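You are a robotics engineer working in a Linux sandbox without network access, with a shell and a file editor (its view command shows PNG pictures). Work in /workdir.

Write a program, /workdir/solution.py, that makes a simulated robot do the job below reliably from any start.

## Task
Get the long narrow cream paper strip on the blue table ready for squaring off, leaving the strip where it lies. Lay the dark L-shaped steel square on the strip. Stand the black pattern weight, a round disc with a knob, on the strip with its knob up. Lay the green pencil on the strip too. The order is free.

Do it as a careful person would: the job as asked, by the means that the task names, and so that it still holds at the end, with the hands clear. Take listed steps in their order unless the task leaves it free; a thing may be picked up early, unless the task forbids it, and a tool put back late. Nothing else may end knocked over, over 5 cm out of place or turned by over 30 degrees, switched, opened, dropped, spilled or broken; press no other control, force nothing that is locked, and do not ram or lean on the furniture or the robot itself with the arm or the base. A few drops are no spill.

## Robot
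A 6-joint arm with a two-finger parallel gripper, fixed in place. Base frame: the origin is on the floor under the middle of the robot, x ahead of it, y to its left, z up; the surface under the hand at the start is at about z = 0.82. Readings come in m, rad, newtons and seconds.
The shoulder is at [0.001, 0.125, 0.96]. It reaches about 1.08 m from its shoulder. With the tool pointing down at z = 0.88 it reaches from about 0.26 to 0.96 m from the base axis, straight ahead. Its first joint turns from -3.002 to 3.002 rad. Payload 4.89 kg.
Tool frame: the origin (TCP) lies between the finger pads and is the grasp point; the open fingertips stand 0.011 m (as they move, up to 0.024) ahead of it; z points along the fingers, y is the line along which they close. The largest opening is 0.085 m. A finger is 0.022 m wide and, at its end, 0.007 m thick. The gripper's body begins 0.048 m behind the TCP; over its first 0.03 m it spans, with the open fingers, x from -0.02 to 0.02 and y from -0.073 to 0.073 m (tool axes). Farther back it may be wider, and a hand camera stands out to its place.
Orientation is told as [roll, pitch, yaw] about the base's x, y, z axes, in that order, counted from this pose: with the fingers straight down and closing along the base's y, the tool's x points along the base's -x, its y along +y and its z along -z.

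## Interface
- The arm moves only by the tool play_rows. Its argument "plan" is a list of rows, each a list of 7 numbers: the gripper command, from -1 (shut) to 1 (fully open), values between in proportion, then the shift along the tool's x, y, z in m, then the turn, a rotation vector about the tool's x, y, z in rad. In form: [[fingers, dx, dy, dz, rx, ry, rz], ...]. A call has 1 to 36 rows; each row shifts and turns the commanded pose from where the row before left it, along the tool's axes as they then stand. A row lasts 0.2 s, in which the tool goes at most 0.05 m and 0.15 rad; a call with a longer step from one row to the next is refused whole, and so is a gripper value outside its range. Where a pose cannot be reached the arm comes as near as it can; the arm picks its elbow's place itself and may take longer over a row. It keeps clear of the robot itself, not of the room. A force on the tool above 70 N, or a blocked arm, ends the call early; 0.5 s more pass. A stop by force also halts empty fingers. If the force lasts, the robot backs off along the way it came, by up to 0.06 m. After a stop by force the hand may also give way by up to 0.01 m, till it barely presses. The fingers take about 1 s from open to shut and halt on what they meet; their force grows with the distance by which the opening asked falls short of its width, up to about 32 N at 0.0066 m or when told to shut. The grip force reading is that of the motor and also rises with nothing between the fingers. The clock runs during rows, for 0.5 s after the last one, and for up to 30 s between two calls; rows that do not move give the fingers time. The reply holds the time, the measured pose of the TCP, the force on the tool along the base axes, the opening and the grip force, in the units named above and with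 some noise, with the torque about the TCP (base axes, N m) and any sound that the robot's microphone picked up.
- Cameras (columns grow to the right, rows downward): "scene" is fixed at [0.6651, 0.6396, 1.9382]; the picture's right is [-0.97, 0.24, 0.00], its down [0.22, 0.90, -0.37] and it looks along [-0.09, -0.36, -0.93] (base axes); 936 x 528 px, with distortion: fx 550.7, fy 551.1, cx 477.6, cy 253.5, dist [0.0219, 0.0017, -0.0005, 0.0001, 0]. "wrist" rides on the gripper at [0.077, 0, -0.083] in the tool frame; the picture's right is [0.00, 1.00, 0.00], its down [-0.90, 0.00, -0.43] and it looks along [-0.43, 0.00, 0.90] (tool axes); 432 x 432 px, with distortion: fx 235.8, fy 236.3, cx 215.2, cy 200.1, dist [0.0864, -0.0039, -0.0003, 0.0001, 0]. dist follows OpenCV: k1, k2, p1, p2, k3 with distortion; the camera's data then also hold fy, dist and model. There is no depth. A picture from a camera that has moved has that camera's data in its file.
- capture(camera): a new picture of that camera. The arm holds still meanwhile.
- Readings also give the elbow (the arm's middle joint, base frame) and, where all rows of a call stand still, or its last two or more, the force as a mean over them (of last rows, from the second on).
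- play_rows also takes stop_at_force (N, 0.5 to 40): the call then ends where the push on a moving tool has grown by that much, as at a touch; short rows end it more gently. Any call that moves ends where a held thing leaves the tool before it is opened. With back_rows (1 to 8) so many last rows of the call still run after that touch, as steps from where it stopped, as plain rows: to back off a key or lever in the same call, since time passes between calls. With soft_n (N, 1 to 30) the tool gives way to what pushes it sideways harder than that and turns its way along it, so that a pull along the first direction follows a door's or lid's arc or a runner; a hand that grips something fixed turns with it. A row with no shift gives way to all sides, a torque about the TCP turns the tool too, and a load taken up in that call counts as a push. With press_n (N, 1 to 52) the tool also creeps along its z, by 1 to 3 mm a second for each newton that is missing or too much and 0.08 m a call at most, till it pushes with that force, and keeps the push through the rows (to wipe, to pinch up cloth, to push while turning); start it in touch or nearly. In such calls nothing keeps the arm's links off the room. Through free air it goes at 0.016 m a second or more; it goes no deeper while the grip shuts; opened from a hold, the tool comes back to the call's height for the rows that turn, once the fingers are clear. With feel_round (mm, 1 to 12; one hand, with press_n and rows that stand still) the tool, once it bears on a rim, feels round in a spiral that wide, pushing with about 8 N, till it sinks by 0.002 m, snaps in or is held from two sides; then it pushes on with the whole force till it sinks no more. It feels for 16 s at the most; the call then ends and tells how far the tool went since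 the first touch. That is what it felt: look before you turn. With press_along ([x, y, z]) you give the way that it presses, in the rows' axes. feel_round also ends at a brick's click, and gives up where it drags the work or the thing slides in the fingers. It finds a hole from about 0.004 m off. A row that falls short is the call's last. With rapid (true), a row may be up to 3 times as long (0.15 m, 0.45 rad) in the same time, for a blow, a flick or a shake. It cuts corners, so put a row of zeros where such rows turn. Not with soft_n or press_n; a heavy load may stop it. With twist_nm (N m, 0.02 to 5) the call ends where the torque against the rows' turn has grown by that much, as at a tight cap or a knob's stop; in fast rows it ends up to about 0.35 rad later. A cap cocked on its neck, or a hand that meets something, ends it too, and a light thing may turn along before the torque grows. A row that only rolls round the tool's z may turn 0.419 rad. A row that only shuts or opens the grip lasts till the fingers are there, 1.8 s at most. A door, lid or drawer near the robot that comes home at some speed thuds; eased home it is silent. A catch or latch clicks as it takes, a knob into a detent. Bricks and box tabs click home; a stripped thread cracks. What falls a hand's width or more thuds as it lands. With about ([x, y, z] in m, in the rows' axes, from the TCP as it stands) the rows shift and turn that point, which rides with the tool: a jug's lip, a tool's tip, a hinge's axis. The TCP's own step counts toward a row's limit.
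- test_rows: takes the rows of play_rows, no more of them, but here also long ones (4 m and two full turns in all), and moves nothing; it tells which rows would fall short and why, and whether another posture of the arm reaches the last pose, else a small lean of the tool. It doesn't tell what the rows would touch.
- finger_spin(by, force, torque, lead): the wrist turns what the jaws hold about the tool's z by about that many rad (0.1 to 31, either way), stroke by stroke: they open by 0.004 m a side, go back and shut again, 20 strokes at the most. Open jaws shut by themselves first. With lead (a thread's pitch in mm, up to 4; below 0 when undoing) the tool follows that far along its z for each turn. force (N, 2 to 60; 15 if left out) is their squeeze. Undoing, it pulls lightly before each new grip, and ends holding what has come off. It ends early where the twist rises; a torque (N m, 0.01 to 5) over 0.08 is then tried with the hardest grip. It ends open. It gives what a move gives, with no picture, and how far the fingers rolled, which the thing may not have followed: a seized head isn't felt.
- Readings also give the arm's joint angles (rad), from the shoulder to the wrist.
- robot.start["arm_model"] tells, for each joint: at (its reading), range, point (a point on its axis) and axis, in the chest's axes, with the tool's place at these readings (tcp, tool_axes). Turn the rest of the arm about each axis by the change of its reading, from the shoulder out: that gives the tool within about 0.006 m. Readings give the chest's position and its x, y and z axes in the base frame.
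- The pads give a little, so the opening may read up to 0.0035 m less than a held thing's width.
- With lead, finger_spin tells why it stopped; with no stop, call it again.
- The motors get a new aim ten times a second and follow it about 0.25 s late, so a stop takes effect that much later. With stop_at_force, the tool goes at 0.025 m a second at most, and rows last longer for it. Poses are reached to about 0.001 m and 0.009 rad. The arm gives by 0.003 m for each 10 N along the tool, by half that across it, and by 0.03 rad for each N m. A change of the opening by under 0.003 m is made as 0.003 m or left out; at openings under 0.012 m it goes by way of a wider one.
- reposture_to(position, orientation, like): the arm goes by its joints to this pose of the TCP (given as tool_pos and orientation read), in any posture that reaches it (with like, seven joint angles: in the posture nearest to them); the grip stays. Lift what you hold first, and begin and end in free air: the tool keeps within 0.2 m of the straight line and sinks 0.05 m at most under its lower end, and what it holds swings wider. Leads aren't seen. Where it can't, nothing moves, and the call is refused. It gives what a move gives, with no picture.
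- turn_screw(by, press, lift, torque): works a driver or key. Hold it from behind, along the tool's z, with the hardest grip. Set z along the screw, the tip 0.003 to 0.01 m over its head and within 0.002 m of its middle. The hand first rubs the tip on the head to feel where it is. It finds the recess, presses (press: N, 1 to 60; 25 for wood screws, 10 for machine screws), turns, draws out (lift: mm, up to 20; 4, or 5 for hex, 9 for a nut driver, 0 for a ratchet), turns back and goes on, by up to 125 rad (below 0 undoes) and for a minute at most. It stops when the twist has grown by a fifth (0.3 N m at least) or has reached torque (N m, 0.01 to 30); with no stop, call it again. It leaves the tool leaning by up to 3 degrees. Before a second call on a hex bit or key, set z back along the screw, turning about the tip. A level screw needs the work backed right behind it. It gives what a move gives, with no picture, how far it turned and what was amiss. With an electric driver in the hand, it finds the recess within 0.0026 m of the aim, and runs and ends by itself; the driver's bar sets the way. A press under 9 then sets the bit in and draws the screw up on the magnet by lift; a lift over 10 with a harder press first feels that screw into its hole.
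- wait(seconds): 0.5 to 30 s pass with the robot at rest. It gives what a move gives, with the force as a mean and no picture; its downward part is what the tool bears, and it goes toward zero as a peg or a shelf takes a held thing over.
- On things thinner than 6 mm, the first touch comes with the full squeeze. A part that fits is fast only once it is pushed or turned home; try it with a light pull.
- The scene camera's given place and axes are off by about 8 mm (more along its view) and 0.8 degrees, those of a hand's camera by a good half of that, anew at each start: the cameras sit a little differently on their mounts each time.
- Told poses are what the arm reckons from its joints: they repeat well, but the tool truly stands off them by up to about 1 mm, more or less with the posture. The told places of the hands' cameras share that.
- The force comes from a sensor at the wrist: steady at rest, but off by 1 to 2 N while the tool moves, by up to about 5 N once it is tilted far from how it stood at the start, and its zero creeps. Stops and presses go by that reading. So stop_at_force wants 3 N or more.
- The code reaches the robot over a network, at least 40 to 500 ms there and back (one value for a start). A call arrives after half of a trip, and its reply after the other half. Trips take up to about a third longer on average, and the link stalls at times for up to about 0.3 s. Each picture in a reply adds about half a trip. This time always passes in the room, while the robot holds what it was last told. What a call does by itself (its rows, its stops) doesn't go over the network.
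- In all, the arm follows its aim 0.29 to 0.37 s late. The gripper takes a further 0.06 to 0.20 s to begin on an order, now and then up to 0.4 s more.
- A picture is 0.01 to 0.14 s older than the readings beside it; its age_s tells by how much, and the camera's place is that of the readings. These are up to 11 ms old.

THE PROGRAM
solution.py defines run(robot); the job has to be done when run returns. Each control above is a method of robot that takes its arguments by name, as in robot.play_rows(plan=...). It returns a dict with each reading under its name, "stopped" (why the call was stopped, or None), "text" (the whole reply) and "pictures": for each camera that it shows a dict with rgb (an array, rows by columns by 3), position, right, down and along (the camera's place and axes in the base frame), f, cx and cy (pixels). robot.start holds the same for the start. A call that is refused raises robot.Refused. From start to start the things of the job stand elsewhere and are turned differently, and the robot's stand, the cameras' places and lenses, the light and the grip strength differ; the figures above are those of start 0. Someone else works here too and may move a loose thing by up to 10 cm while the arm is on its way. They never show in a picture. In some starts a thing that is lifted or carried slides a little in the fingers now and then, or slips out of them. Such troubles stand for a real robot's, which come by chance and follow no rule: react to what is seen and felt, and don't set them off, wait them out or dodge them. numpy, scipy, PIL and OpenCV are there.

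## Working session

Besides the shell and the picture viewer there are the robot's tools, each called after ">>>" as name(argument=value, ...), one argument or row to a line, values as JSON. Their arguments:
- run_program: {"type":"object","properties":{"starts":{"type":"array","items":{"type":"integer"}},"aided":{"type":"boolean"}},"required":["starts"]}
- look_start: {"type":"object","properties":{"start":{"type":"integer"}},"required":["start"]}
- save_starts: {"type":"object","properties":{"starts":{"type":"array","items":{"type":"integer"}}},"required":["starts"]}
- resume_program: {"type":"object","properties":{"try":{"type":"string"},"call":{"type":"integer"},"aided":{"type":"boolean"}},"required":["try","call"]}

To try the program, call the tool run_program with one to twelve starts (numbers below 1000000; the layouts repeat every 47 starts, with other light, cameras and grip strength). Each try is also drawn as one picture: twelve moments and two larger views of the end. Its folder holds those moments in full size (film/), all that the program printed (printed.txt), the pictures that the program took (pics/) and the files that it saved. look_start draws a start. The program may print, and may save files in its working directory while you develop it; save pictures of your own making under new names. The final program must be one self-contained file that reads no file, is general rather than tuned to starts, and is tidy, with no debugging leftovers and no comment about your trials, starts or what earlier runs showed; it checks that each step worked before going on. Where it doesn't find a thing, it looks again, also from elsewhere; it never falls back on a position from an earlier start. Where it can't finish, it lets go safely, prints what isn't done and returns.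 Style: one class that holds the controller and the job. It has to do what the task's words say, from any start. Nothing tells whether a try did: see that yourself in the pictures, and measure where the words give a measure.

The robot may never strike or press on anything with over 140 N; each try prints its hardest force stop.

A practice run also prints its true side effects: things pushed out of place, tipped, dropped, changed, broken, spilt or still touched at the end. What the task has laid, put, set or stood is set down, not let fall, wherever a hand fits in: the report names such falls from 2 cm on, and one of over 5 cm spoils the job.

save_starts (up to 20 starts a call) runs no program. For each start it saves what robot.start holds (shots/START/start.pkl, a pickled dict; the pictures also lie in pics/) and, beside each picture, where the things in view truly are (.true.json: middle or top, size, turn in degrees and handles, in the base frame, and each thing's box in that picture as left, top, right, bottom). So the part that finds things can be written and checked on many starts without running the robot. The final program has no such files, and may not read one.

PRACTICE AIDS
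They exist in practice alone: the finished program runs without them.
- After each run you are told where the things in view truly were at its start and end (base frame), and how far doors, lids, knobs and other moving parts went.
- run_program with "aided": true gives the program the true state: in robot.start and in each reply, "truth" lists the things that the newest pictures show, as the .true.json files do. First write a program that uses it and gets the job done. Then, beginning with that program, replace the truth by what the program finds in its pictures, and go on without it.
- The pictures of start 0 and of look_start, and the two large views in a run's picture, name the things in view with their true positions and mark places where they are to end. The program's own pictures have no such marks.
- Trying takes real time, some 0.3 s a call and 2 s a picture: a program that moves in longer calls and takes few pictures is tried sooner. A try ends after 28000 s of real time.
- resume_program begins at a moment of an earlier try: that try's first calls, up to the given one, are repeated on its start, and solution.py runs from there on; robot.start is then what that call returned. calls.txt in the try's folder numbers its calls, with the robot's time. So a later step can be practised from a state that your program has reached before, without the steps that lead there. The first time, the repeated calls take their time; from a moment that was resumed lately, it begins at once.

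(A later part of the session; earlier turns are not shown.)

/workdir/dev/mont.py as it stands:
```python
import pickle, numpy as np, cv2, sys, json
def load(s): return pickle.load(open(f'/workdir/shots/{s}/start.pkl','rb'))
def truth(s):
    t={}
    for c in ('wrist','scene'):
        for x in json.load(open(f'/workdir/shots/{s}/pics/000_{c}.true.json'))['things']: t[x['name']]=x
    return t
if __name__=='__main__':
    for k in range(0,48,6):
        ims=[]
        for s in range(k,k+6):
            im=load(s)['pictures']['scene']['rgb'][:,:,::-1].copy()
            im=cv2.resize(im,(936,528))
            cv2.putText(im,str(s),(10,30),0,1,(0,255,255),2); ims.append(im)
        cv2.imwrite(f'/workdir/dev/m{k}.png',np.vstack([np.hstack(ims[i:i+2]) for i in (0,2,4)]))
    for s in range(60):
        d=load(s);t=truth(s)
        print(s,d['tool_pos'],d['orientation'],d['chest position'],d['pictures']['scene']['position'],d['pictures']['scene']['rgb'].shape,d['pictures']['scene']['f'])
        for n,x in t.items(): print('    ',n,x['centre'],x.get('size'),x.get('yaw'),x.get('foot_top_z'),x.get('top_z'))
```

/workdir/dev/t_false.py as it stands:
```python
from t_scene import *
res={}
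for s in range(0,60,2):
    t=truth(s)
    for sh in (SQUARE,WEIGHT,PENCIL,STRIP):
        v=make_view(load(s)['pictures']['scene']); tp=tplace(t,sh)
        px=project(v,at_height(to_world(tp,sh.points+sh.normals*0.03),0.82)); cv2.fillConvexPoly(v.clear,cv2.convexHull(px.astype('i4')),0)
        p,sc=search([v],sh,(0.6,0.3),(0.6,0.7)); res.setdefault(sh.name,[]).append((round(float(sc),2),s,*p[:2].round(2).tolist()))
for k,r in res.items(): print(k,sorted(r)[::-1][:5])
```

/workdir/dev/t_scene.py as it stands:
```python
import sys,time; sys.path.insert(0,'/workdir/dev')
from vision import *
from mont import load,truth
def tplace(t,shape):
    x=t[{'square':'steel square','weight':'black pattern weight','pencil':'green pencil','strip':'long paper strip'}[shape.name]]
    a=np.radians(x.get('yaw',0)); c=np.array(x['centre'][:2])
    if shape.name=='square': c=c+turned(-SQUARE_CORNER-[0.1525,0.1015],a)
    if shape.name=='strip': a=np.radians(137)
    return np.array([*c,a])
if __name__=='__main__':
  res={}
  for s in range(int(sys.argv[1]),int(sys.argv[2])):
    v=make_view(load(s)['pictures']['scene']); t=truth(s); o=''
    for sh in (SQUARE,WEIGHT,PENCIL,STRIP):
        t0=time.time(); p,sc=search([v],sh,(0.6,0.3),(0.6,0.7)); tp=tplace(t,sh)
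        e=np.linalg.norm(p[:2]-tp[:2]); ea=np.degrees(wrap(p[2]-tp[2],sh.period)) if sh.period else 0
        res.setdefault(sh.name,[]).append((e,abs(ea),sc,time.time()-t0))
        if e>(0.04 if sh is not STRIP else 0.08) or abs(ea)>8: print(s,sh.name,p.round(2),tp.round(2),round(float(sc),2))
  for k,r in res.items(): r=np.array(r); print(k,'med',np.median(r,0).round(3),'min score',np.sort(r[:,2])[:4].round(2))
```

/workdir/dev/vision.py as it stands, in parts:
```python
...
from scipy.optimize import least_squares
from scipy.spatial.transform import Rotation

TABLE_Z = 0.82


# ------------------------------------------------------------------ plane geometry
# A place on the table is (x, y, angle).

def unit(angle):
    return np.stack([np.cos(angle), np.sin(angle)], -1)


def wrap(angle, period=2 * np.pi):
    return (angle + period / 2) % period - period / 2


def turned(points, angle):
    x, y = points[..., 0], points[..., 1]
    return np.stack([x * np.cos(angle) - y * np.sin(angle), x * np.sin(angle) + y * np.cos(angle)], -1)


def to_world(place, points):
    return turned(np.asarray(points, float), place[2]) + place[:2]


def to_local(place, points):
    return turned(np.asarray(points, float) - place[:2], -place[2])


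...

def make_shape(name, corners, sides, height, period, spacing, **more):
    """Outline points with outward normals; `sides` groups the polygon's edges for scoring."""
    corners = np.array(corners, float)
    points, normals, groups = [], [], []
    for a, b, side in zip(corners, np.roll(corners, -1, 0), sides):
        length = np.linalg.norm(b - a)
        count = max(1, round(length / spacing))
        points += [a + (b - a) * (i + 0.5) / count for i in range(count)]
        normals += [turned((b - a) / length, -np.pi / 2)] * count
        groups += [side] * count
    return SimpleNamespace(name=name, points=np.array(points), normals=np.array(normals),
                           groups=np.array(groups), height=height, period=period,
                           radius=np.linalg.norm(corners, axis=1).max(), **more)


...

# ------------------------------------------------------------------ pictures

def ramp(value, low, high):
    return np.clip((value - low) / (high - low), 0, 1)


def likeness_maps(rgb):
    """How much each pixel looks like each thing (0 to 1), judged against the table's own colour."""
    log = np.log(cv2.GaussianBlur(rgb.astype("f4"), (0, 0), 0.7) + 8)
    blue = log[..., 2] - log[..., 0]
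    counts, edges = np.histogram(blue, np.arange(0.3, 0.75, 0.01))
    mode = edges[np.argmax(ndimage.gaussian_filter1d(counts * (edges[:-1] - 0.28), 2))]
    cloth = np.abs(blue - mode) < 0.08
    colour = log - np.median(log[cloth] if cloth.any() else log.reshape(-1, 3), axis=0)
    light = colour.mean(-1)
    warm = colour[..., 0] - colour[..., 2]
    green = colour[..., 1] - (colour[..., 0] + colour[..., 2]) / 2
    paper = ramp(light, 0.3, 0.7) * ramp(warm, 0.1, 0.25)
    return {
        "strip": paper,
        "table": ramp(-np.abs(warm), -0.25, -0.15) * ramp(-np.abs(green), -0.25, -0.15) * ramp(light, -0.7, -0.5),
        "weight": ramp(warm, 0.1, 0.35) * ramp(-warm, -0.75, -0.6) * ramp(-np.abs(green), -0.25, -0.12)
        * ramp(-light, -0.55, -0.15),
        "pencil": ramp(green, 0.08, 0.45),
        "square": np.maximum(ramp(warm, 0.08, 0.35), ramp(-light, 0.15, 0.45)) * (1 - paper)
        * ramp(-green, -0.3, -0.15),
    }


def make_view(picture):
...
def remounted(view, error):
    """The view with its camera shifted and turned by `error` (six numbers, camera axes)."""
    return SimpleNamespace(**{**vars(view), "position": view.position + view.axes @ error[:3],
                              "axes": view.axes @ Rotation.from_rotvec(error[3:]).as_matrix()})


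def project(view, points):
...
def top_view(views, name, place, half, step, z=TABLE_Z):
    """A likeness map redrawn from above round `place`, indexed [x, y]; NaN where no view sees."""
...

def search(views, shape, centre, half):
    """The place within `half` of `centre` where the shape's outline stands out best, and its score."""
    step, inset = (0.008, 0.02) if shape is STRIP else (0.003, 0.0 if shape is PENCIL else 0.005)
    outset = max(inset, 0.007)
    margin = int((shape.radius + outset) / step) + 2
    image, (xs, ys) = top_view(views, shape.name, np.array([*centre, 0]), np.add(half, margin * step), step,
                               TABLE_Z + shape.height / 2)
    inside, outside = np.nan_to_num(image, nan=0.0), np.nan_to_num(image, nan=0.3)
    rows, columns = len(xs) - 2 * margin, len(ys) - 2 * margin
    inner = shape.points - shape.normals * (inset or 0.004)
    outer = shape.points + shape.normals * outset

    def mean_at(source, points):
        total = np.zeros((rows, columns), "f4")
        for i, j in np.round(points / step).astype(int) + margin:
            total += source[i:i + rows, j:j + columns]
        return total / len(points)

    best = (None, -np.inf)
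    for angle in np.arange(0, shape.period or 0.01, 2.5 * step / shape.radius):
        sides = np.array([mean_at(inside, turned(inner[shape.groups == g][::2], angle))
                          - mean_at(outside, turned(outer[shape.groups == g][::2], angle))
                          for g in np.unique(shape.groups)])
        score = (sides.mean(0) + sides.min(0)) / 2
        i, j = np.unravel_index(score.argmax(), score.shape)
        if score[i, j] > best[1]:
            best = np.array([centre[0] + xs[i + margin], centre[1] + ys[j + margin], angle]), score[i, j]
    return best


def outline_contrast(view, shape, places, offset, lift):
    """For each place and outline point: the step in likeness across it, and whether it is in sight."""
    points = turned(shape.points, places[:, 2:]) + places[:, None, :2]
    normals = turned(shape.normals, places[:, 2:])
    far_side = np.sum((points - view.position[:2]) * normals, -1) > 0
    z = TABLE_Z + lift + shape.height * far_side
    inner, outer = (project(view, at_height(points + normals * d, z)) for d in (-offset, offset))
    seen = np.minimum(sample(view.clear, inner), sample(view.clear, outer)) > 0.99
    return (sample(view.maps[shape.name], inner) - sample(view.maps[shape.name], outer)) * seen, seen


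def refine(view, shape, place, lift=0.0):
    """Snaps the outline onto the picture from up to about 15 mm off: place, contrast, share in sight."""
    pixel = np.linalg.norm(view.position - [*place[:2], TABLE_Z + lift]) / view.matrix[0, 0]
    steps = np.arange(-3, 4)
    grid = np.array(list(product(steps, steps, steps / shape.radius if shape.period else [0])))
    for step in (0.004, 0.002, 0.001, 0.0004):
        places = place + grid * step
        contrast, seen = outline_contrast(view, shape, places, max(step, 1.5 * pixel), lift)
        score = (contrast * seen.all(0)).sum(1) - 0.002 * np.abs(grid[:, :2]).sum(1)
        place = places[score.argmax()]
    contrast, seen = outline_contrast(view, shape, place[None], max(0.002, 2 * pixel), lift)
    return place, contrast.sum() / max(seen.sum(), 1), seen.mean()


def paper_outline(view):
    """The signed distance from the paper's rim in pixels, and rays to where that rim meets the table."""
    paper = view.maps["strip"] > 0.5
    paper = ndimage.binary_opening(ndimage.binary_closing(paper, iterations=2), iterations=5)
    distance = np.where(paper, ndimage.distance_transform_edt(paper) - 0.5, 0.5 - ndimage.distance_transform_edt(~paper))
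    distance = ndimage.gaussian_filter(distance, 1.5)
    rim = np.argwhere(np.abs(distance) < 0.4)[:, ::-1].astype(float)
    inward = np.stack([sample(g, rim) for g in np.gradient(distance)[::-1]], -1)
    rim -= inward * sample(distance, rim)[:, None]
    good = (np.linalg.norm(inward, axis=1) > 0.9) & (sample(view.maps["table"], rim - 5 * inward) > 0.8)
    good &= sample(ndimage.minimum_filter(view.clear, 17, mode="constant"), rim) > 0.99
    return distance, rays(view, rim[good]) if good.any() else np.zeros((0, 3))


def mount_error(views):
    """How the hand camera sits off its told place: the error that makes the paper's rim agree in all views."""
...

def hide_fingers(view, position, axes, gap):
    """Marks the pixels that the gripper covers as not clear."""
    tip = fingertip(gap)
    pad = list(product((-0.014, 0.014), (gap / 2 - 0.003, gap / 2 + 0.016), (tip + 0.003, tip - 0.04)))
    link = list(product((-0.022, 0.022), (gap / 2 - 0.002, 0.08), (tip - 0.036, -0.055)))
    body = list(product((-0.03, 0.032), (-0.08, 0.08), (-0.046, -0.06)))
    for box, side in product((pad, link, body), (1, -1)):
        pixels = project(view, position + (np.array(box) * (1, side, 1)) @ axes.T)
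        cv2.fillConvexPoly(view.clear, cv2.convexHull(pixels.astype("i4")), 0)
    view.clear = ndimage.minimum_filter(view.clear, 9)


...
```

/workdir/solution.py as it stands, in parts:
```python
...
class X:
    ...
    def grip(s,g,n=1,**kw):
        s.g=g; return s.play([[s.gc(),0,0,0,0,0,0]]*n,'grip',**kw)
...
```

```bash
cd /workdir; python3 - <<'E'
s=open('dev/vision.py').read()
# shapes
a=s.index('def make_shape'); b=s.index('# ------------------------------------------------------------------ pictures')
s=s[:a]+'''def make_shape(name, points, normals, sides, height=0.0, period=2 * np.pi):
    """An outline: points, their outward normals and the side that each belongs to.

    `period` is the turn after which it looks the same, 0 for a disc."""
    points = np.array(points)
    return SimpleNamespace(name=name, points=points, normals=np.array(normals), sides=np.array(sides),
                           height=height, period=period, radius=np.linalg.norm(points, axis=1).max())


def polygon(corners, sides, spacing):
    points, normals, point_sides = [], [], []
    for a, b, side in zip(corners, np.roll(corners, -1, 0), sides):
        length = np.linalg.norm(b - a)
        count = max(1, round(length / spacing))
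        points += [a + (b - a) * (i + 0.5) / count for i in range(count)]
        normals += [turned((b - a) / length, -np.pi / 2)] * count
        point_sides += [side] * count
    return points, normals, point_sides


def rectangle(length, width):
    return np.array([(-1, -1), (1, -1), (1, 1), (-1, 1)]) * (length / 2, width / 2)


# The square's origin is on its long arm, abreast of its centre of mass: pinched there, it hangs level.
SQUARE_CORNER = np.array([-0.114, -0.0175])
SQUARE_OUTLINE = SQUARE_CORNER + [(0, 0), (0.305, 0), (0.305, 0.035), (0.025, 0.035), (0.025, 0.203), (0, 0.203)]
SQUARE_MIDDLE = SQUARE_CORNER + (0.1525, 0.1015)
PENCIL_LENGTH = 0.176
KNOB_Z = TABLE_Z + 0.042

SQUARE = make_shape("square", *polygon(SQUARE_OUTLINE, (0, 0, 1, 2, 3, 3), 0.008), height=0.0018)
WEIGHT = make_shape("weight", *polygon(0.04 * unit(np.arange(32) * np.pi / 16), np.arange(32) // 8, 0.008),
                    height=0.017, period=0)
PENCIL = make_shape("pencil", *polygon(rectangle(0.138, 0.008), (0, 0, 1, 1), 0.003), height=0.006, period=np.pi)
STRIP = make_shape("strip", *polygon(rectangle(0.92, 0.1), (0, 0, 1, 1), 0.02), period=np.pi)


'''+s[b:]
s=s.replace('paper = ramp(light, 0.3, 0.7) * ramp(warm, 0.1, 0.25)\n','paper = ramp(light, 0.3, 0.7) * ramp(warm, 0.1, 0.25) * ramp(-warm, -1.0, -0.85)\n    table = ramp(-np.abs(warm), -0.25, -0.15) * ramp(-np.abs(green), -0.25, -0.15) * ramp(light, -0.8, -0.6)\n')
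s=s.replace('''"table": ramp(-np.abs(warm), -0.25, -0.15) * ramp(-np.abs(green), -0.25, -0.15) * ramp(light, -0.7, -0.5),''','''"table": table,
        "ground": np.minimum(table + paper, 1),''')
a=s.index('def search'); b=s.index('def outline_contrast')
s=s[:a]+'''def search(views, shape, centre, half):
    """The place within `half` of `centre` where the shape stands out best from the ground, and its score."""
    is_paper = shape.name == "strip"
    step, inset, outset = (0.008, 0.02, 0.02) if is_paper else (0.003, 0.004, 0.008)
    margin = int((shape.radius + outset) / step) + 2
    area = np.array([*centre, 0]), np.add(half, margin * step), step, TABLE_Z + shape.height / 2
    inside, (xs, ys) = top_view(views, shape.name, *area)
    ground, _ = top_view(views, "table" if is_paper else "ground", *area)
    inside, outside = np.nan_to_num(inside, nan=0.0), np.nan_to_num(1 - ground, nan=0.3)
    rows, columns = len(xs) - 2 * margin, len(ys) - 2 * margin
    inner, outer = shape.points - shape.normals * inset, shape.points + shape.normals * outset

    def mean_at(image, points):
        total = np.zeros((rows, columns), "f4")
        for i, j in np.round(points / step).astype(int) + margin:
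            total += image[i:i + rows, j:j + columns]
        return total / len(points)

    best = (None, -np.inf)
    for angle in np.arange(0, shape.period or 0.01, 2.5 * step / shape.radius):
        sides = np.array([mean_at(inside, turned(inner[shape.sides == side][::2], angle))
                          - mean_at(outside, turned(outer[shape.sides == side][::2], angle))
                          for side in np.unique(shape.sides)])
        score = (sides.mean(0) + sides.min(0)) / 2
        i, j = np.unravel_index(score.argmax(), score.shape)
        if score[i, j] > best[1]:
            best = np.array([centre[0] + xs[i + margin], centre[1] + ys[j + margin], angle]), score[i, j]
    return best


'''+s[b:]
a=s.index('def refine'); b=s.index('def paper_outline')
s=s[:a]+'''def refine(view, shape, place, steps=(0.003, 0.0012, 0.0004), lift=0.0):
    """Snaps the outline onto the picture, by up to three of each step: place, contrast, share in sight."""
    pixel = np.linalg.norm(view.position - [*place[:2], TABLE_Z + lift]) / view.matrix[0, 0]
    counts = np.arange(-3, 4)
    grid = np.array(list(product(counts, counts, counts / shape.radius if shape.period else [0])))
    for step in steps:
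        places = place + grid * step
        contrast, seen = outline_contrast(view, shape, places, max(step, 1.5 * pixel), lift)
        score = (contrast * seen.all(0)).sum(1) - 0.03 * np.abs(grid[:, :2]).sum(1)
        place = places[score.argmax()]
    contrast, seen = outline_contrast(view, shape, place[None], max(0.002, 2 * pixel), lift)
    return place, contrast.sum() / max(seen.sum(), 1), seen.mean()


'''+s[b:]
a=s.index('def hide_fingers')
s=s[:a]+'''def measure_strip(views, axis):
    """Finds the two parts of the strip that no other paper covers, or None.

    "long" has its origin at the corner where the strip's freer edge begins, x along that edge and y across
    the strip. "short" has its origin on the middle line of the other bare part, away from the strip's end."""
    step = 0.002
    image, (along, across) = top_view(views, "strip", axis, (0.62, 0.14), step)
    paper = ndimage.binary_closing(np.nan_to_num(image) > 0.5, iterations=2)
    middle = len(across) // 2
    low = -(np.argmin(paper[:, middle::-1], 1) - 0.5) * step
    high = (np.argmin(paper[:, middle:], 1) - 0.5) * step
    on_paper = paper[:, middle]
    free_low, free_high = on_paper & (low > -0.075), on_paper & (high < 0.075)
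    if free_high.sum() > free_low.sum():
        return measure_strip(views, axis + (0, 0, np.pi)) if axis[2] < np.pi else None
    bare = ndimage.binary_closing(free_low & free_high & (high - low > 0.07) & (high - low < 0.125), iterations=3)
    runs = [run for run, in ndimage.find_objects(ndimage.label(bare)[0]) if (run.stop - run.start) * step > 0.12]
    if not runs or (runs[-1].stop - runs[0].start) * step < 0.6:
        return None

    def part(origin, slope, rows, end=()):
        place = np.array([*to_world(axis, origin), axis[2] + np.arctan(slope)])
        rim = [((along[i], edge[i]), (0, sign), sign) for edge, free, sign in ((low, free_low, -1), (high, free_high, 1))
               for i in rows[::4] if free[i]]
        points, normals, sides = zip(*rim, *end)
        rim = make_shape("strip", to_local(place, to_world(axis, points)), normals, sides)
        return SimpleNamespace(place=place, rim=rim, width=np.median((high - low)[rows][bare[rows]]))

    start = along[runs[0].start] - step / 2
    rows = np.flatnonzero(free_low & (along > start + 0.01) & (along < start + 0.32))
    slope, offset = theilslopes(low[rows], along[rows] - start)[:2]
    end = [((start, offset + y), (-1, 0), 0) for y in np.arange(0.01, 0.08, 0.005)]
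    spot = max(runs[-1].start + round(0.085 / step), runs[-1].stop - round(0.25 / step))
    spot = min(spot, runs[-1].stop - round(0.05 / step))
    near = np.flatnonzero(bare & (np.abs(along - along[spot]) < 0.08))
    return {"long": part((start, offset), slope, rows, end),
            "short": part((along[spot], np.median((low + high)[near]) / 2), 0, near)}


# ------------------------------------------------------------------ the arm
# A pose of the hand is (x, y, z, roll, pitch, yaw), with the yaw not wrapped.

def tool_axes(pose):
    return Rotation.from_euler("xyz", pose[3:]).as_matrix() * (-1, 1, -1)


def raised(pose, height):
    return pose + (0, 0, height, 0, 0, 0)


def pose_with(tool_point, target, roll, pitch, yaw):
    """The pose of this orientation that brings a point of the tool frame to `target`."""
    pose = np.array([0, 0, 0, roll, pitch, yaw], float)
    pose[:3] = target - tool_axes(pose) @ tool_point
    return pose


def fingertip(gap):
    """How far the fingertips stand ahead of the TCP at this opening."""
    return np.interp(gap, (0.015, 0.035, 0.05, 0.06, 0.085), (0.024, 0.023, 0.0207, 0.0187, 0.0108))


def tip_depth(pose, gap):
    """How far the lowest corner of the fingertips lies under the TCP."""
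    return np.abs(tool_axes(pose)[2]) @ (0.011, gap / 2 + 0.007, fingertip(gap))


def arm_posture(pose):
    """The span from shoulder to wrist and the last joint's angle that the pose needs."""
    axes = tool_axes(pose)
    wrist = pose[:3] - 0.242 * axes[:, 2] - SHOULDER
    first = np.arctan2(wrist[1], wrist[0]) - np.arcsin(0.134 / max(np.hypot(*wrist[:2]), 0.135))
    ahead = np.append(unit(first), 0)
    link = np.cross((-ahead[1], ahead[0], 0), axes[:, 2])
    link /= np.linalg.norm(link)
    joint = wrist + 0.1 * link
    last = np.arctan2(np.cross(link, axes[:, 0]) @ axes[:, 2], link @ axes[:, 0])
    return np.hypot(joint @ ahead, joint[2]), first - pose[5] + wrap(last - first + pose[5])


def reachable(pose):
    span, last = arm_posture(pose)
    return span < MAX_SPAN and abs(last) < 2.9


def heading(point):
    return np.arctan2(point[1] - SHOULDER[1], point[0] - SHOULDER[0])


def drawn_in(pose):
    """The pose, moved toward the robot as far as it takes to reach it."""
    pose = pose.copy()
    for _ in range(4):
        pose[:2] -= max(arm_posture(pose)[0] - MAX_SPAN, 0) * unit(heading(pose))
    return pose


def hide_fingers(view, pose, gap):
    """Marks the pixels that the gripper covers as not clear."""
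    tip = fingertip(gap)
    pad = list(product((-0.014, 0.014), (gap / 2 - 0.002, gap / 2 + 0.016), (tip + 0.003, tip - 0.04)))
    link = list(product((-0.022, 0.022), (gap / 2 - 0.002, 0.08), (tip - 0.036, -0.055)))
    body = list(product((-0.03, 0.032), (-0.08, 0.08), (-0.046, -0.06)))
    for box, side in product((pad, link, body), (1, -1)):
        pixels = project(view, pose[:3] + (np.array(box) * (1, side, 1)) @ tool_axes(pose).T)
        cv2.fillConvexPoly(view.clear, cv2.convexHull(pixels.astype("i4")), 0)
    view.clear = ndimage.minimum_filter(view.clear, 7)


'''
s=s.replace('from scipy.spatial.transform import Rotation\n','from scipy.spatial.transform import Rotation\nfrom scipy.stats import theilslopes\n')
s=s.replace('TABLE_Z = 0.82\n','''TABLE_Z = 0.82
SHOULDER = np.array([0.06, 0.0, 0.96])      # where the first two joint axes cross
MAX_SPAN = 0.803                            # shoulder to wrist, with the elbow still a little bent
CAMERA = np.array([0.077, 0.0, -0.083])     # the hand camera in the tool frame
FULL_OPENING = 0.085
CARRY_HEIGHT = 0.015                        # low, so that a thing that slips hardly falls
WORK_AREA = (0.6, 0.3), (0.6, 0.7)          # middle and half sizes of all that the arm can reach
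''')
open('dev/vision.py','w').write(s)
E
cat > dev/job.py <<'E'
# ------------------------------------------------------------------ the job

class StripJob:
    """Moves the arm, looks, and brings each thing to a bare part of the strip."""

    ORDER = (WEIGHT, SQUARE, PENCIL)
    ATTEMPTS = 16
    MIN_SCORE = {"strip": 0.25, "square": 0.35, "weight": 0.6, "pencil": 0.35}
    GRIP_WIDTH = {"square": 0.035, "weight": 0.031, "pencil": 0.008}
    GRIP_OPENING = {"square": 0.045, "weight": 0.06, "pencil": 0.024}

    def __init__(self, robot):
        self.robot = robot
        self.reading = robot.start
        self.opening = FULL_OPENING
        self.mount = np.zeros(6)
        self.scene = make_view(robot.start["pictures"]["scene"])
        self.parts = None
        self.places = {}

    # ---- moving

    @property
    def pose(self):
        pose = np.array([*self.reading["tool_pos"], *self.reading["orientation"]], float)
        joints = self.reading["joint angles"]
        pose[5] = joints[0] - joints[-1] + wrap(pose[5] - joints[0] + joints[-1])
        return pose

    def play(self, rows, **options):
        """Runs rows of shifts and turns at the present opening; False if they were stopped."""
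        fingers = 2 * self.opening / FULL_OPENING - 1
        for first in range(0, len(rows), 36):
            plan = [[float(value) for value in (fingers, *row)] for row in rows[first:first + 36]]
            self.reading = self.robot.play_rows(plan=plan, **options)
            if self.reading["stopped"]:
                return False
        return True

    def move(self, *goals, step=0.04, turn=0.12, **options):
        """Goes through the poses in straight lines, at most `step` and `turn` a row."""
        path = [self.pose]
        for goal in goals:
            start = path[-1]
            count = max(np.linalg.norm((goal - start)[:3]) / step, np.abs(goal - start)[3:].sum() / turn)
            path += [drawn_in(pose) for pose in np.linspace(start, goal, int(count) + 2)[1:]]
        rows = []
        for a, b in zip(path, path[1:]):
            axes = tool_axes(a)
            row = np.append((b - a)[:3] @ axes, Rotation.from_matrix(axes.T @ tool_axes(b)).as_rotvec())
            pieces = int(np.linalg.norm(row[:3]) / 0.049) + 1
            rows += [row / pieces] * pieces
        return self.play(rows, **options)

    def set_fingers(self, opening):
        self.opening = opening
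        self.play(np.zeros((2, 6)))

    def feel_down(self, depth):
        """Sinks slowly by up to `depth`; True if the hand or what it holds met something."""
        return not self.move(raised(self.pose, -depth), step=0.002, stop_at_force=4)

    def rise(self):
        """Goes straight up until the fingers are above everything on the table."""
        pose = self.pose
        if pose[2] < TABLE_Z + 0.1:
            self.move(raised(pose, TABLE_Z + 0.11 - pose[2]), step=0.025)

    # ---- looking

    def hand_view(self):
        view = remounted(make_view(self.robot.capture(camera="wrist")["pictures"]["wrist"]), self.mount)
        hide_fingers(view, self.pose, self.reading["finger_gap"])
        return view

    def look_at(self, point, height=0.4, yaw=None):
        """A picture from above with `point` in the part that the fingers leave free."""
        yaw = heading(point) if yaw is None else yaw
        for lean in np.arange(0, 0.75, 0.1):
            pose = np.array([0, 0, 0, 0, -lean, yaw])
            sight = tool_axes(pose) @ (-0.14, 0, 0.99)
            pose = pose_with(CAMERA, (*point[:2], TABLE_Z) + sight * height / sight[2], *pose[3:])
            if reachable(pose):
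                break
        self.rise()
        self.opening = FULL_OPENING
        self.move(pose)
        return self.hand_view()

    def overviews(self):
        """Ever fresher and wider looks at the table, for as long as the caller wants more."""
        yield [self.scene]
        for direction in (1.4, -0.6):
            self.rise()
            self.move(np.array([*SHOULDER[:2] + 0.42 * unit(direction), TABLE_Z + 0.35, 0, 0, direction]))
            self.scene = make_view(self.robot.capture(camera="scene")["pictures"]["scene"])
            yield [self.scene]
        yield [self.look_at(SHOULDER[:2] + distance * unit(direction), 0.5)
               for direction in (-0.3, 0.3, 0.9, 1.5) for distance in (0.6, 0.9)]

    def survey_strip(self):
        """Finds the strip's bare parts, and from the same pictures how the hand camera sits."""
        for overview in self.overviews():
            axis, score = search(overview, STRIP, *WORK_AREA)
            if score < self.MIN_SCORE["strip"]:
                continue
            across = heading(axis) + wrap(axis[2] + np.pi / 2 - heading(axis), np.pi)
            ends = sorted(to_world(axis, [(-0.3, 0), (0.3, 0)]), key=heading, reverse=True)
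            views = [self.look_at(end, 0.42, across) for end in ends]
            axis, score = search(views, STRIP, axis[:2], (0.15, 0.15))
            if score < self.MIN_SCORE["strip"]:
                continue
            views += [self.look_at(ends[1], height, heading(ends[1]) + swing)
                      for height, swing in ((0.3, 1.6), (0.25, 0.2), (0.3, -1.3))]
            correction = mount_error(views)
            self.parts = measure_strip([remounted(view, correction) for view in views], axis)
            if self.parts:
                self.mount = correction
                return True
        return False

    def part_for(self, shape):
        return self.parts["short" if shape is WEIGHT else "long"]

    def follow_strip(self, part, view):
        """Keeps the place of a part of the strip up to date, when it is in the picture."""
        _, contrast, seen = refine(view, part.rim, part.place, steps=(0.001,))
        if seen > 0.7 and contrast < 0.2:
            place, _ = search([view], part.rim, part.place[:2], (0.12, 0.12))
            place, contrast, _ = refine(view, part.rim, place, steps=(0.006, 0.002, 0.0007))
            if contrast > 0.4 and abs(wrap(place[2] - part.place[2])) < 0.6:
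                part.place = place

    def inspect(self, shape, guess):
        """Looks for the thing round `guess` with the hand camera: its exact place, or None."""
        middle = SQUARE_MIDDLE / 2 if shape is SQUARE else (0, 0)
        for _ in range(3):
            view = self.look_at(to_world(guess, middle))
            place, score = search([view], shape, guess[:2], (0.16, 0.16))
            if score < self.MIN_SCORE[shape.name] / 2:
                return None
            place, _, seen = refine(view, shape, place)
            if seen > 0.9 and np.linalg.norm(to_world(place, middle) - to_world(guess, middle)) < 0.06:
                self.follow_strip(self.part_for(shape), view)
                return place if score > self.MIN_SCORE[shape.name] else None
            guess = place
        return None

    def locate(self, shape):
        """Looks where the thing was last, then all over the table: its place, or None."""
        place = self.places.get(shape.name)
        if place is not None:
            place = self.inspect(shape, place)
        if place is None:
            for overview in self.overviews():
                guess, score = search(overview, shape, *WORK_AREA)
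                place = self.inspect(shape, guess) if score > self.MIN_SCORE[shape.name] / 2 else None
                if place is not None:
                    break
        self.places[shape.name] = place
        return place

    # ---- where things belong

    def goal(self, shape):
        """The weight goes on one bare part. On the other, the square's long arm follows the free edge,
        its short arm crosses the strip, and the pencil lies in the angle."""
        part = self.part_for(shape)
        overhang = np.clip(SQUARE_MIDDLE[1] - SQUARE_CORNER[1] + 0.01 - part.width, 0, 0.01)
        spot = {"weight": (0, 0), "square": (0.015, -overhang) - SQUARE_CORNER, "pencil": (0.15, 0.057)}[shape.name]
        return np.array([*to_world(part.place, spot), part.place[2]])

    def lies_well(self, shape, place):
        goal = self.goal(shape)
        if shape is SQUARE:
            part = self.part_for(shape)
            middle, *arm = to_local(part.place, to_world(place, [SQUARE_MIDDLE, (-0.1, 0), (0.18, 0)]))
            return (abs(to_local(goal, place[:2])[0]) < 0.025 and 0 < middle[1] < part.width - 0.004
                    and all(0 < y < 0.025 for _, y in arm) and abs(wrap(place[2] - goal[2])) < 0.1)
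        half = PENCIL_LENGTH / 2 if shape is PENCIL else 0
        ends = to_local(goal, to_world(place, [(-half, 0), (half, 0)]))
        return abs(ends[:, 0].mean()) < 0.02 and np.abs(ends[:, 1]).max() < 0.01

    # ---- taking and laying

    def grip_pose(self, shape, place, roll, pitch, yaw):
        """The hand round the knob, or with its lowest fingertip corner on the table beside a flat thing."""
        if shape is WEIGHT:
            return pose_with((0, 0, 0.005), (*place[:2], KNOB_Z), roll, pitch, yaw)
        corner = -0.011 * np.clip(pitch / 0.2, -1, 1)
        pose = pose_with((corner, 0, 0.022), (*place[:2], TABLE_Z), roll, pitch, yaw)
        pose[2] = TABLE_Z + tip_depth(pose, self.GRIP_OPENING[shape.name])
        return pose

    def plan_grip(self, shape, place):
        """The most upright poses for taking and laying the thing that the arm reaches, or None.

        Upright fingertips ride over the thin square, so it is always pinched at a slant. The pencil
        may be taken askew, for it lines up with the closing pads."""
        goal = self.goal(shape)
        if shape is WEIGHT:
            place, goal = (np.array([*p[:2], heading(p)]) for p in (place, goal))
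        swing = wrap(goal[2] - place[2], shape.period or 2 * np.pi)
        leans = (0.2, 0.3, 0.4, 0.5, 0.6, 0.7) if shape is SQUARE else (0, 0.2, 0.3, 0.4, 0.5, 0.6, 0.7)
        skews, rolls = ((0, -0.3, 0.3, -0.6, 0.6), (0, -0.15, 0.15)) if shape is PENCIL else ((0,), (0,))
        swings = (swing, swing - np.copysign(shape.period, swing))
        options = sorted(product(leans, (1, -1), skews, rolls, range(-2, 3), swings),
                         key=lambda o: o[0] + abs(o[2]) + 3 * abs(o[3]) + 0.1 * abs(o[5])
                         + 0.01 * abs(wrap(place[2]) + o[4] * np.pi - heading(place)))
        for lean, sign, skew, roll, half_turns, swing in options:
            yaw = wrap(place[2]) + half_turns * np.pi + skew
            take = self.grip_pose(shape, place, roll, sign * lean, yaw)
            lay = self.grip_pose(shape, goal, roll, sign * lean, yaw + swing - skew)
            if reachable(take) and reachable(raised(take, 0.03)) and reachable(lay):
                return take, lay
        return None

    def holds(self, shape):
        return abs(self.reading["finger_gap"] - self.GRIP_WIDTH[shape.name]) < 0.004

    def take(self, shape, place, grip, check):
        """Comes down round the thing and shuts the fingers; with `check`, only if it is still there."""
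        self.opening = self.GRIP_OPENING[shape.name]
        self.move(raised(grip, 0.12), raised(grip, 0.05))
        if not self.move(raised(grip, 0.008), step=0.005, stop_at_force=5):
            return False
        if check and refine(self.hand_view(), shape, place, steps=(0.001,))[1] < 0.25:
            return False
        if shape is WEIGHT:
            self.move(grip, step=0.004, stop_at_force=5)
        elif self.feel_down(0.012) and self.pose[2] > grip[2] + 0.005:
            return False
        elif shape is PENCIL:
            self.move(raised(self.pose, 0.0007))
        self.set_fingers(0)
        return self.holds(shape)

    def carry(self, shape, lay):
        """Carries the thing low over the table, and turns it only near the strip, away from the clutter."""
        start, end = raised(self.pose, CARRY_HEIGHT), raised(lay, CARRY_HEIGHT)
        if not self.move(start, step=0.004) or not self.holds(shape):
            return False
        distance = np.linalg.norm(end[:2] - start[:2])
        path = [end]
        if distance > 0.22:
            path.insert(0, np.append(end[:3] + (start - end)[:3] * 0.2 / distance, start[3:]))
        return self.move(*path, step=0.02, turn=0.09) and self.holds(shape)

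    def let_go(self, shape):
        """Sets down whatever is in the fingers, and opens them."""
        if self.reading["finger_gap"] > 0.004 and self.feel_down(CARRY_HEIGHT + 0.008):
            self.move(raised(self.pose, 0.0007))
        self.set_fingers(self.GRIP_OPENING[shape.name])

    def transfer(self, shape, place, take, lay, check):
        """One attempt to bring the thing to its goal; notes where to look for it next."""
        if self.take(shape, place, take, check):
            self.carry(shape, lay)
            pose = self.pose
            swing = pose[5] - take[5]
            self.places[shape.name] = np.array([*pose[:2] + turned(place[:2] - take[:2], swing), place[2] + swing])
        if self.opening == 0:
            self.let_go(shape)
        self.rise()

    def settle(self, shape):
        """Works on one thing until it is seen to lie well: (whether it does, whether it was handled)."""
        previous = None
        for attempt in range(self.ATTEMPTS + 1):
            place = self.locate(shape)
            if place is None or self.lies_well(shape, place):
                return place is not None, attempt > 0
            plan = self.plan_grip(shape, place)
            if plan is None or attempt == self.ATTEMPTS:
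                break
            moved = previous is None or np.linalg.norm(place[:2] - previous[:2]) > 0.004
            self.transfer(shape, place, *plan, check=moved)
            previous = place
        return False, True

    def run(self):
        undone = [shape.name for shape in self.ORDER]
        try:
            if not self.survey_strip():
                print("The paper strip was not found.")
            for _ in range(3 if self.parts else 0):
                results = {shape.name: self.settle(shape) for shape in self.ORDER}
                undone = [name for name, (done, _) in results.items() if not done]
                if not any(handled for _, handled in results.values()):
                    break
        except self.robot.Refused as refusal:
            print("The robot refused a call:", refusal)
            if self.opening == 0:
                self.let_go(WEIGHT)
        self.rise()
        print("Not on the strip: " + ", ".join(undone) if undone else "Weight, square and pencil are on the strip.")


def run(robot):
    StripJob(robot).run()
E
cat > dev/tail.py <<'E'


import pickle as _pk
_NAMES={'square':'steel square','weight':'black pattern weight','pencil':'green pencil','strip':'long paper strip'}
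class Dev(StripJob):
    n=0; tr={}; L=[]
    def log(s,*a):
        t=' '.join(str(np.round(x,3).tolist()) if isinstance(x,(np.ndarray,float,np.floating)) else str(x) for x in a)
        open('log.txt','a').write('%5.1f %s\n'%(s.reading['time_s'],t))
    def hand_view(s):
        cap=s.robot.capture; box={}
        class R:
            def capture(_,camera): box['r']=cap(camera=camera); return box['r']
        real=s.robot; s.robot=R()
        try: v=StripJob.hand_view(s)
        finally: s.robot=real
        r=box['r']
        for t in r.get('truth',[]): s.tr[t['name']]=t
        _pk.dump(dict(pic=r['pictures']['wrist'],pose=s.pose,gap=s.reading['finger_gap'],mount=s.mount,truth=dict(s.tr)),open(f'cap{s.n:02d}.pkl','wb')); s.n+=1
        return v
    def play(s,rows,**o):
        ok=StripJob.play(s,rows,**o)
        if not ok: s.log('   stop',s.pose,'gap',s.reading['finger_gap'],s.reading['stopped'][:70])
        return ok
    def survey_strip(s):
        r=StripJob.survey_strip(s); s.log('survey',r,s.mount*1000,*[x for p in (s.parts or {}).values() for x in (p.place,p.width)]); return r
    def locate(s,sh):
        p=StripJob.locate(s,sh); t=s.tr.get(_NAMES[sh.name]); e=''
        if p is not None and t:
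            a=np.radians(t.get('yaw',0)); c=np.array(t['centre'][:2])
            if sh is SQUARE: c=c-turned(SQUARE_MIDDLE,a)
            e=np.round(to_local(np.array([*c,a]),p[:2])*1000,1)
        if p is None: s.log('locate',sh.name,None)
        else:
            g=s.goal(sh); s.log('locate',sh.name,'cap',s.n-1,p,'err',e,'off',np.round(to_local(g,p[:2])*1000),round(float(np.degrees(wrap(p[2]-g[2],sh.period or 1e-9))),1),s.lies_well(sh,p))
        return p
    def plan_grip(s,sh,p):
        r=StripJob.plan_grip(s,sh,p); s.log('  plan',*(r or [None])); return r
    def take(s,sh,p,g,c):
        r=StripJob.take(s,sh,p,g,c); s.log('  take',r,'dz',round((s.pose[2]-g[2])*1000,1),'gap',s.reading['finger_gap'],'F',s.reading['wrist_force']); s.L.append(sh.name[0]+('' if r else '?')); return r
    def carry(s,sh,lay):
        r=StripJob.carry(s,sh,lay); s.log('  carry',r,'gap',s.reading['finger_gap'],'F',s.reading['wrist_force'])
        if not r: s.L[-1]+='!'
        return r
_search,_refine=search,refine
def search(views,shape,*a):
    r=_search(views,shape,*a); _J.log('     search',shape.name,len(views),r[0],float(r[1])); return r
def refine(view,shape,place,*a,**k):
    r=_refine(view,shape,place,*a,**k); _J.log('     refine',shape.name,np.round(to_local(place,r[0][:2])*1000,1),float(r[1]),float(r[2])); return r
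def run(robot):
    global _J
    _J=Dev(robot); _J.run(); print(' '.join(_J.L))
E
cat > dev/build.sh <<'E'
cd /workdir; cat dev/vision.py dev/job.py > solution.py; for f in "$@"; do cat dev/$f.py >> solution.py; done; python3 -c "import ast;ast.parse(open('solution.py').read())"
E
cat > dev/t_strip.py <<'E'
from t_scene import *
import pickle,glob
def wv(r,err=np.zeros(6)):
    v=remounted(make_view(r['pictures']['wrist']),err); q=r['reading']
    hide_fingers(v,np.array([*q['tool_pos'],*q['orientation']]),q['finger_gap']); return v
for d in sorted(glob.glob('/workdir/runs/012_*')):
    C=[pickle.load(open(f,'rb')) for f in sorted(glob.glob(d+'/cap*.pkl'))]
    vs=[wv(c) for c in C[:5]]; t=C[0]['all']['long paper strip']; c=np.array(t['centre'][:2])
    ax,sc=search(vs[:2],STRIP,c+0.03,(0.15,0.15)); err=mount_error(vs); P=measure_strip([remounted(v,err) for v in vs],ax)
    print(d[-7:],round(float(sc),2),*[((p.place-[*c,0]).round(4),p.width.round(3),round(float(refine(remounted(vs[i],err),p.rim,p.place,(0.001,))[1]),2)) for p,i in zip(P.values(),(1,0))])
E
cd dev; python3 t_strip.py | sed 's/np.float64//g;s/array//g'; (python3 t_false.py > /tmp/o1 2>&1 &  python3 t_scene.py 0 60 > /tmp/o2 2>&1; wait); cat /tmp/o1 /tmp/o2; sh build.sh tail
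```

```text
_start1 0.63 (([ 0.3776, -0.284 ,  2.3823]), (0.106), 1.0) (([-0.1716,  0.1614,  2.3823]), (0.098), 1.0)
start13 0.63 (([ 0.3807, -0.2832,  2.3823]), (0.106), 0.99) (([-0.1713,  0.1621,  2.3823]), (0.098), 1.0)
start15 0.61 (([ 0.3779, -0.2833,  2.3823]), (0.106), 0.99) (([-0.1727,  0.1607,  2.3823]), (0.098), 1.0)
start24 0.64 (([ 0.3798, -0.2837,  2.3823]), (0.106), 0.98) (([-0.173 ,  0.161 ,  2.3823]), (0.098), 1.0)
start26 0.63 (([ 0.3815, -0.2843,  2.3823]), (0.106), 1.0) (([-0.1706,  0.161 ,  2.3823]), (0.098), 1.0)
_start3 0.63 (([ 0.3795, -0.2832,  2.3823]), (0.106), 0.98) (([-0.1717,  0.1601,  2.3823]), (0.098), 1.0)
start41 0.64 (([ 0.3789, -0.2849,  2.3823]), (0.106), 0.99) (([-0.1717,  0.1591,  2.3823]), (0.098), 1.0)
start43 0.64 (([ 0.3795, -0.2832,  2.3823]), (0.106), 0.99) (([-0.1714,  0.1604,  2.3823]), (0.098), 1.0)
start45 0.63 (([ 0.3798, -0.2837,  2.3823]), (0.106), 0.98) (([-0.1722,  0.1589,  2.3823]), (0.098), 1.0)
start46 0.63 (([ 0.3802, -0.2834,  2.3823]), (0.108), 0.99) (([-0.1704,  0.1605,  2.3823]), (0.098), 1.0)
_start5 0.64 (([ 0.3798, -0.2845,  2.3823]), (0.106), 1.0) (([-0.1708,  0.1595,  2.3823]), (0.098), 1.0)
_start7 0.63 (([ 0.38  , -0.283 ,  2.3823]), (0.106), 0.99) (([-0.1706,  0.161 ,  2.3823]), (0.098), 1.0)
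square [(0.33, 32, 0.18, 0.72), (0.26, 46, 0.69, 0.67), (0.26, 4, 0.55, 0.74), (0.25, 56, 0.76, 0.68), (0.25, 48, 0.48, 0.19)]
weight [(0.51, 46, 1.16, -0.17), (0.47, 10, 1.19, -0.21), (0.46, 30, 1.14, -0.17), (0.44, 48, 0.4, 0.27), (0.44, 12, 1.2, -0.13)]
pencil [(0.08, 2, 0.09, 0.73), (0.04, 52, 0.48, 0.85), (0.04, 18, 0.3, 0.77), (0.03, 48, 0.75, 0.58), (0.03, 46, 1.2, -0.27)]
strip [(0.18, 36, 0.99, 0.5), (0.18, 26, 0.98, 0.56), (0.17, 34, 1.06, 0.46), (0.17, 28, 1.11, 0.48), (0.16, 24, 1.04, 0.54)]
square med [0.014 0.703 0.765 0.894] min score [0.51 0.52 0.55 0.56]
weight med [0.014 0.    0.945 0.037] min score [0.78 0.78 0.8  0.82]
pencil med [0.015 1.876 0.769 0.137] min score [0.36 0.54 0.61 0.61]
strip med [0.021 0.503 0.628 0.064] min score [0.42 0.43 0.44 0.48]
```

```bash
cd /workdir; python3 - <<'E'
s=open('dev/vision.py').read()
s=s.replace('''    slope, offset = theilslopes(low[rows], along[rows] - start)[:2]
''','''    line = least_squares(lambda p: p[0] * (along[rows] - start) + p[1] - low[rows], (0, np.median(low[rows])),
                         loss="cauchy", f_scale=step)
    slope, offset = line.x
''').replace('from scipy.stats import theilslopes\n','')
open('dev/vision.py','w').write(s)
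E
cd dev; python3 t_strip.py | sed 's/np.float64//g;s/array//g' | cut -c1-70 | head -5; sh build.sh tail; wc ../solution.py
```

```text
_start1 0.63 (([ 0.3772, -0.2844,  2.373 ]), (0.106), 1.0) (([-0.1716,
start13 0.63 (([ 0.3796, -0.2844,  2.3754]), (0.106), 0.99) (([-0.1713
start15 0.61 (([ 0.3776, -0.2836,  2.3787]), (0.106), 0.99) (([-0.1727
start24 0.64 (([ 0.3784, -0.2851,  2.3742]), (0.106), 0.98) (([-0.173 
start26 0.63 (([ 0.3801, -0.2858,  2.374 ]), (0.106), 1.0) (([-0.1706,
  732  4096 35259 ../solution.py
```

>>> run_program(
  starts=[0,45,24],
  aided=true,
)

```text
start 0: the program ran to its end; ended at 437 s after 254 calls; force stops 0; side effects: none; picture: runs/013_start0/film.png
truly, at the start (base frame, m): steel square middle [0.901, -0.117, 0.821], turned -124.0 degrees; long paper strip middle [0.387, 0.436, 0.821], its own corners [[0.013, 0.711, 0.836], [0.691, 0.074, 0.82], [0.766, 0.15, 0.82], [0.109, 0.755, 0.821]], 100% lying open; black pattern weight middle [0.779, 0.398, 0.847], turned -58.0 degrees; green pencil middle [0.426, 0.68, 0.824], turned -15.0 degrees; pattern sheet middle [0.39, 0.34, 0.82], its own corners [[0.212, 0.485, 0.82], [0.406, 0.112, 0.816], [0.561, 0.191, 0.82], [0.381, 0.571, 0.82]], 100% lying open
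truly, at the end (base frame, m): steel square middle [0.581, 0.19, 0.821], turned 137.0 degrees; long paper strip middle [0.393, 0.43, 0.821], its own corners [[0.021, 0.708, 0.836], [0.696, 0.068, 0.82], [0.771, 0.143, 0.82], [0.117, 0.751, 0.821]], 100% lying open; black pattern weight middle [0.222, 0.592, 0.847], turned -8.0 degrees; green pencil middle [0.619, 0.204, 0.824], turned -45.0 degrees; pattern sheet middle [0.392, 0.331, 0.82], its own corners [[0.217, 0.481, 0.82], [0.402, 0.104, 0.814], [0.559, 0.179, 0.82], [0.388, 0.562, 0.824]], 100% lying open
truly, parts that move: black binder clip arm turns from 0 (shut) to 30 (open) degrees: -0 at the start, -0 to -0 on the way, -0 at the end; silver binder clip arm turns from 0 (shut) to 30 (open) degrees: -0 at the start, -0 to -0 on the way, -0 at the end
Weight, square and pencil are on the strip.
w s? s! s! s! s! s! s p p s s! s! s! s! s! s? s! s! s? p

start 45: the program ran to its end; ended at 844 s after 523 calls; force stops 0; side effects: none; picture: runs/013_start45/film.png
truly, at the start (base frame, m): steel square middle [0.771, -0.256, 0.821], turned 171.0 degrees; long paper strip middle [0.422, 0.33, 0.821], its own corners [[0.048, 0.605, 0.836], [0.726, -0.031, 0.82], [0.802, 0.044, 0.82], [0.144, 0.649, 0.821]], 100% lying open; black pattern weight middle [0.58, 0.433, 0.847], turned -99.0 degrees; green pencil middle [0.832, 0.406, 0.824], turned 128.0 degrees; pattern sheet middle [0.425, 0.234, 0.82], its own corners [[0.247, 0.379, 0.82], [0.441, 0.006, 0.816], [0.596, 0.085, 0.82], [0.417, 0.465, 0.82]], 100% lying open
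truly, at the end (base frame, m): steel square middle [0.614, 0.092, 0.821], turned 136.0 degrees; long paper strip middle [0.422, 0.33, 0.821], its own corners [[0.048, 0.605, 0.836], [0.727, -0.031, 0.82], [0.802, 0.044, 0.82], [0.144, 0.649, 0.821]], 100% lying open; black pattern weight middle [0.251, 0.49, 0.847], turned -87.0 degrees; green pencil middle [0.678, 0.154, 0.826], turned 138.0 degrees; pattern sheet middle [0.408, 0.225, 0.819], its own corners [[0.249, 0.39, 0.82], [0.397, -0.002, 0.805], [0.56, 0.057, 0.821], [0.427, 0.456, 0.82]], 100% lying open
Not on the strip: pencil
w? w! w s! s! s! s! s! s! s! s! s! s! s! s! s! s! s! s! p s! s! s! s! s! s! s! s! s! s! s! s! s! s! s! s! s! s! s! s! s! s

start 24: the program ran to its end; ended at 165 s after 72 calls; force stops 0; side effects: none; picture: runs/013_start24/film.png
truly, at the start (base frame, m): steel square middle [0.923, -0.063, 0.821], turned -66.0 degrees; long paper strip middle [0.458, 0.436, 0.821], its own corners [[0.083, 0.711, 0.836], [0.762, 0.075, 0.82], [0.837, 0.15, 0.82], [0.179, 0.755, 0.821]], 100% lying open; black pattern weight middle [0.767, 0.389, 0.847], turned -52.0 degrees; green pencil middle [0.887, 0.543, 0.824], turned -66.0 degrees; pattern sheet middle [0.461, 0.34, 0.82], its own corners [[0.283, 0.485, 0.82], [0.476, 0.112, 0.816], [0.631, 0.191, 0.82], [0.452, 0.571, 0.82]], 100% lying open
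truly, at the end (base frame, m): steel square middle [0.65, 0.2, 0.821], turned 136.0 degrees; long paper strip middle [0.457, 0.436, 0.821], its own corners [[0.083, 0.711, 0.836], [0.761, 0.074, 0.82], [0.836, 0.149, 0.82], [0.179, 0.756, 0.821]], 100% lying open; black pattern weight middle [0.286, 0.597, 0.847], turned -12.0 degrees; green pencil middle [0.688, 0.216, 0.824], turned -41.0 degrees; pattern sheet middle [0.461, 0.34, 0.82], its own corners [[0.283, 0.485, 0.82], [0.476, 0.112, 0.816], [0.631, 0.191, 0.82], [0.452, 0.571, 0.82]], 100% lying open
Weight, square and pencil are on the strip.
w s p? p
```

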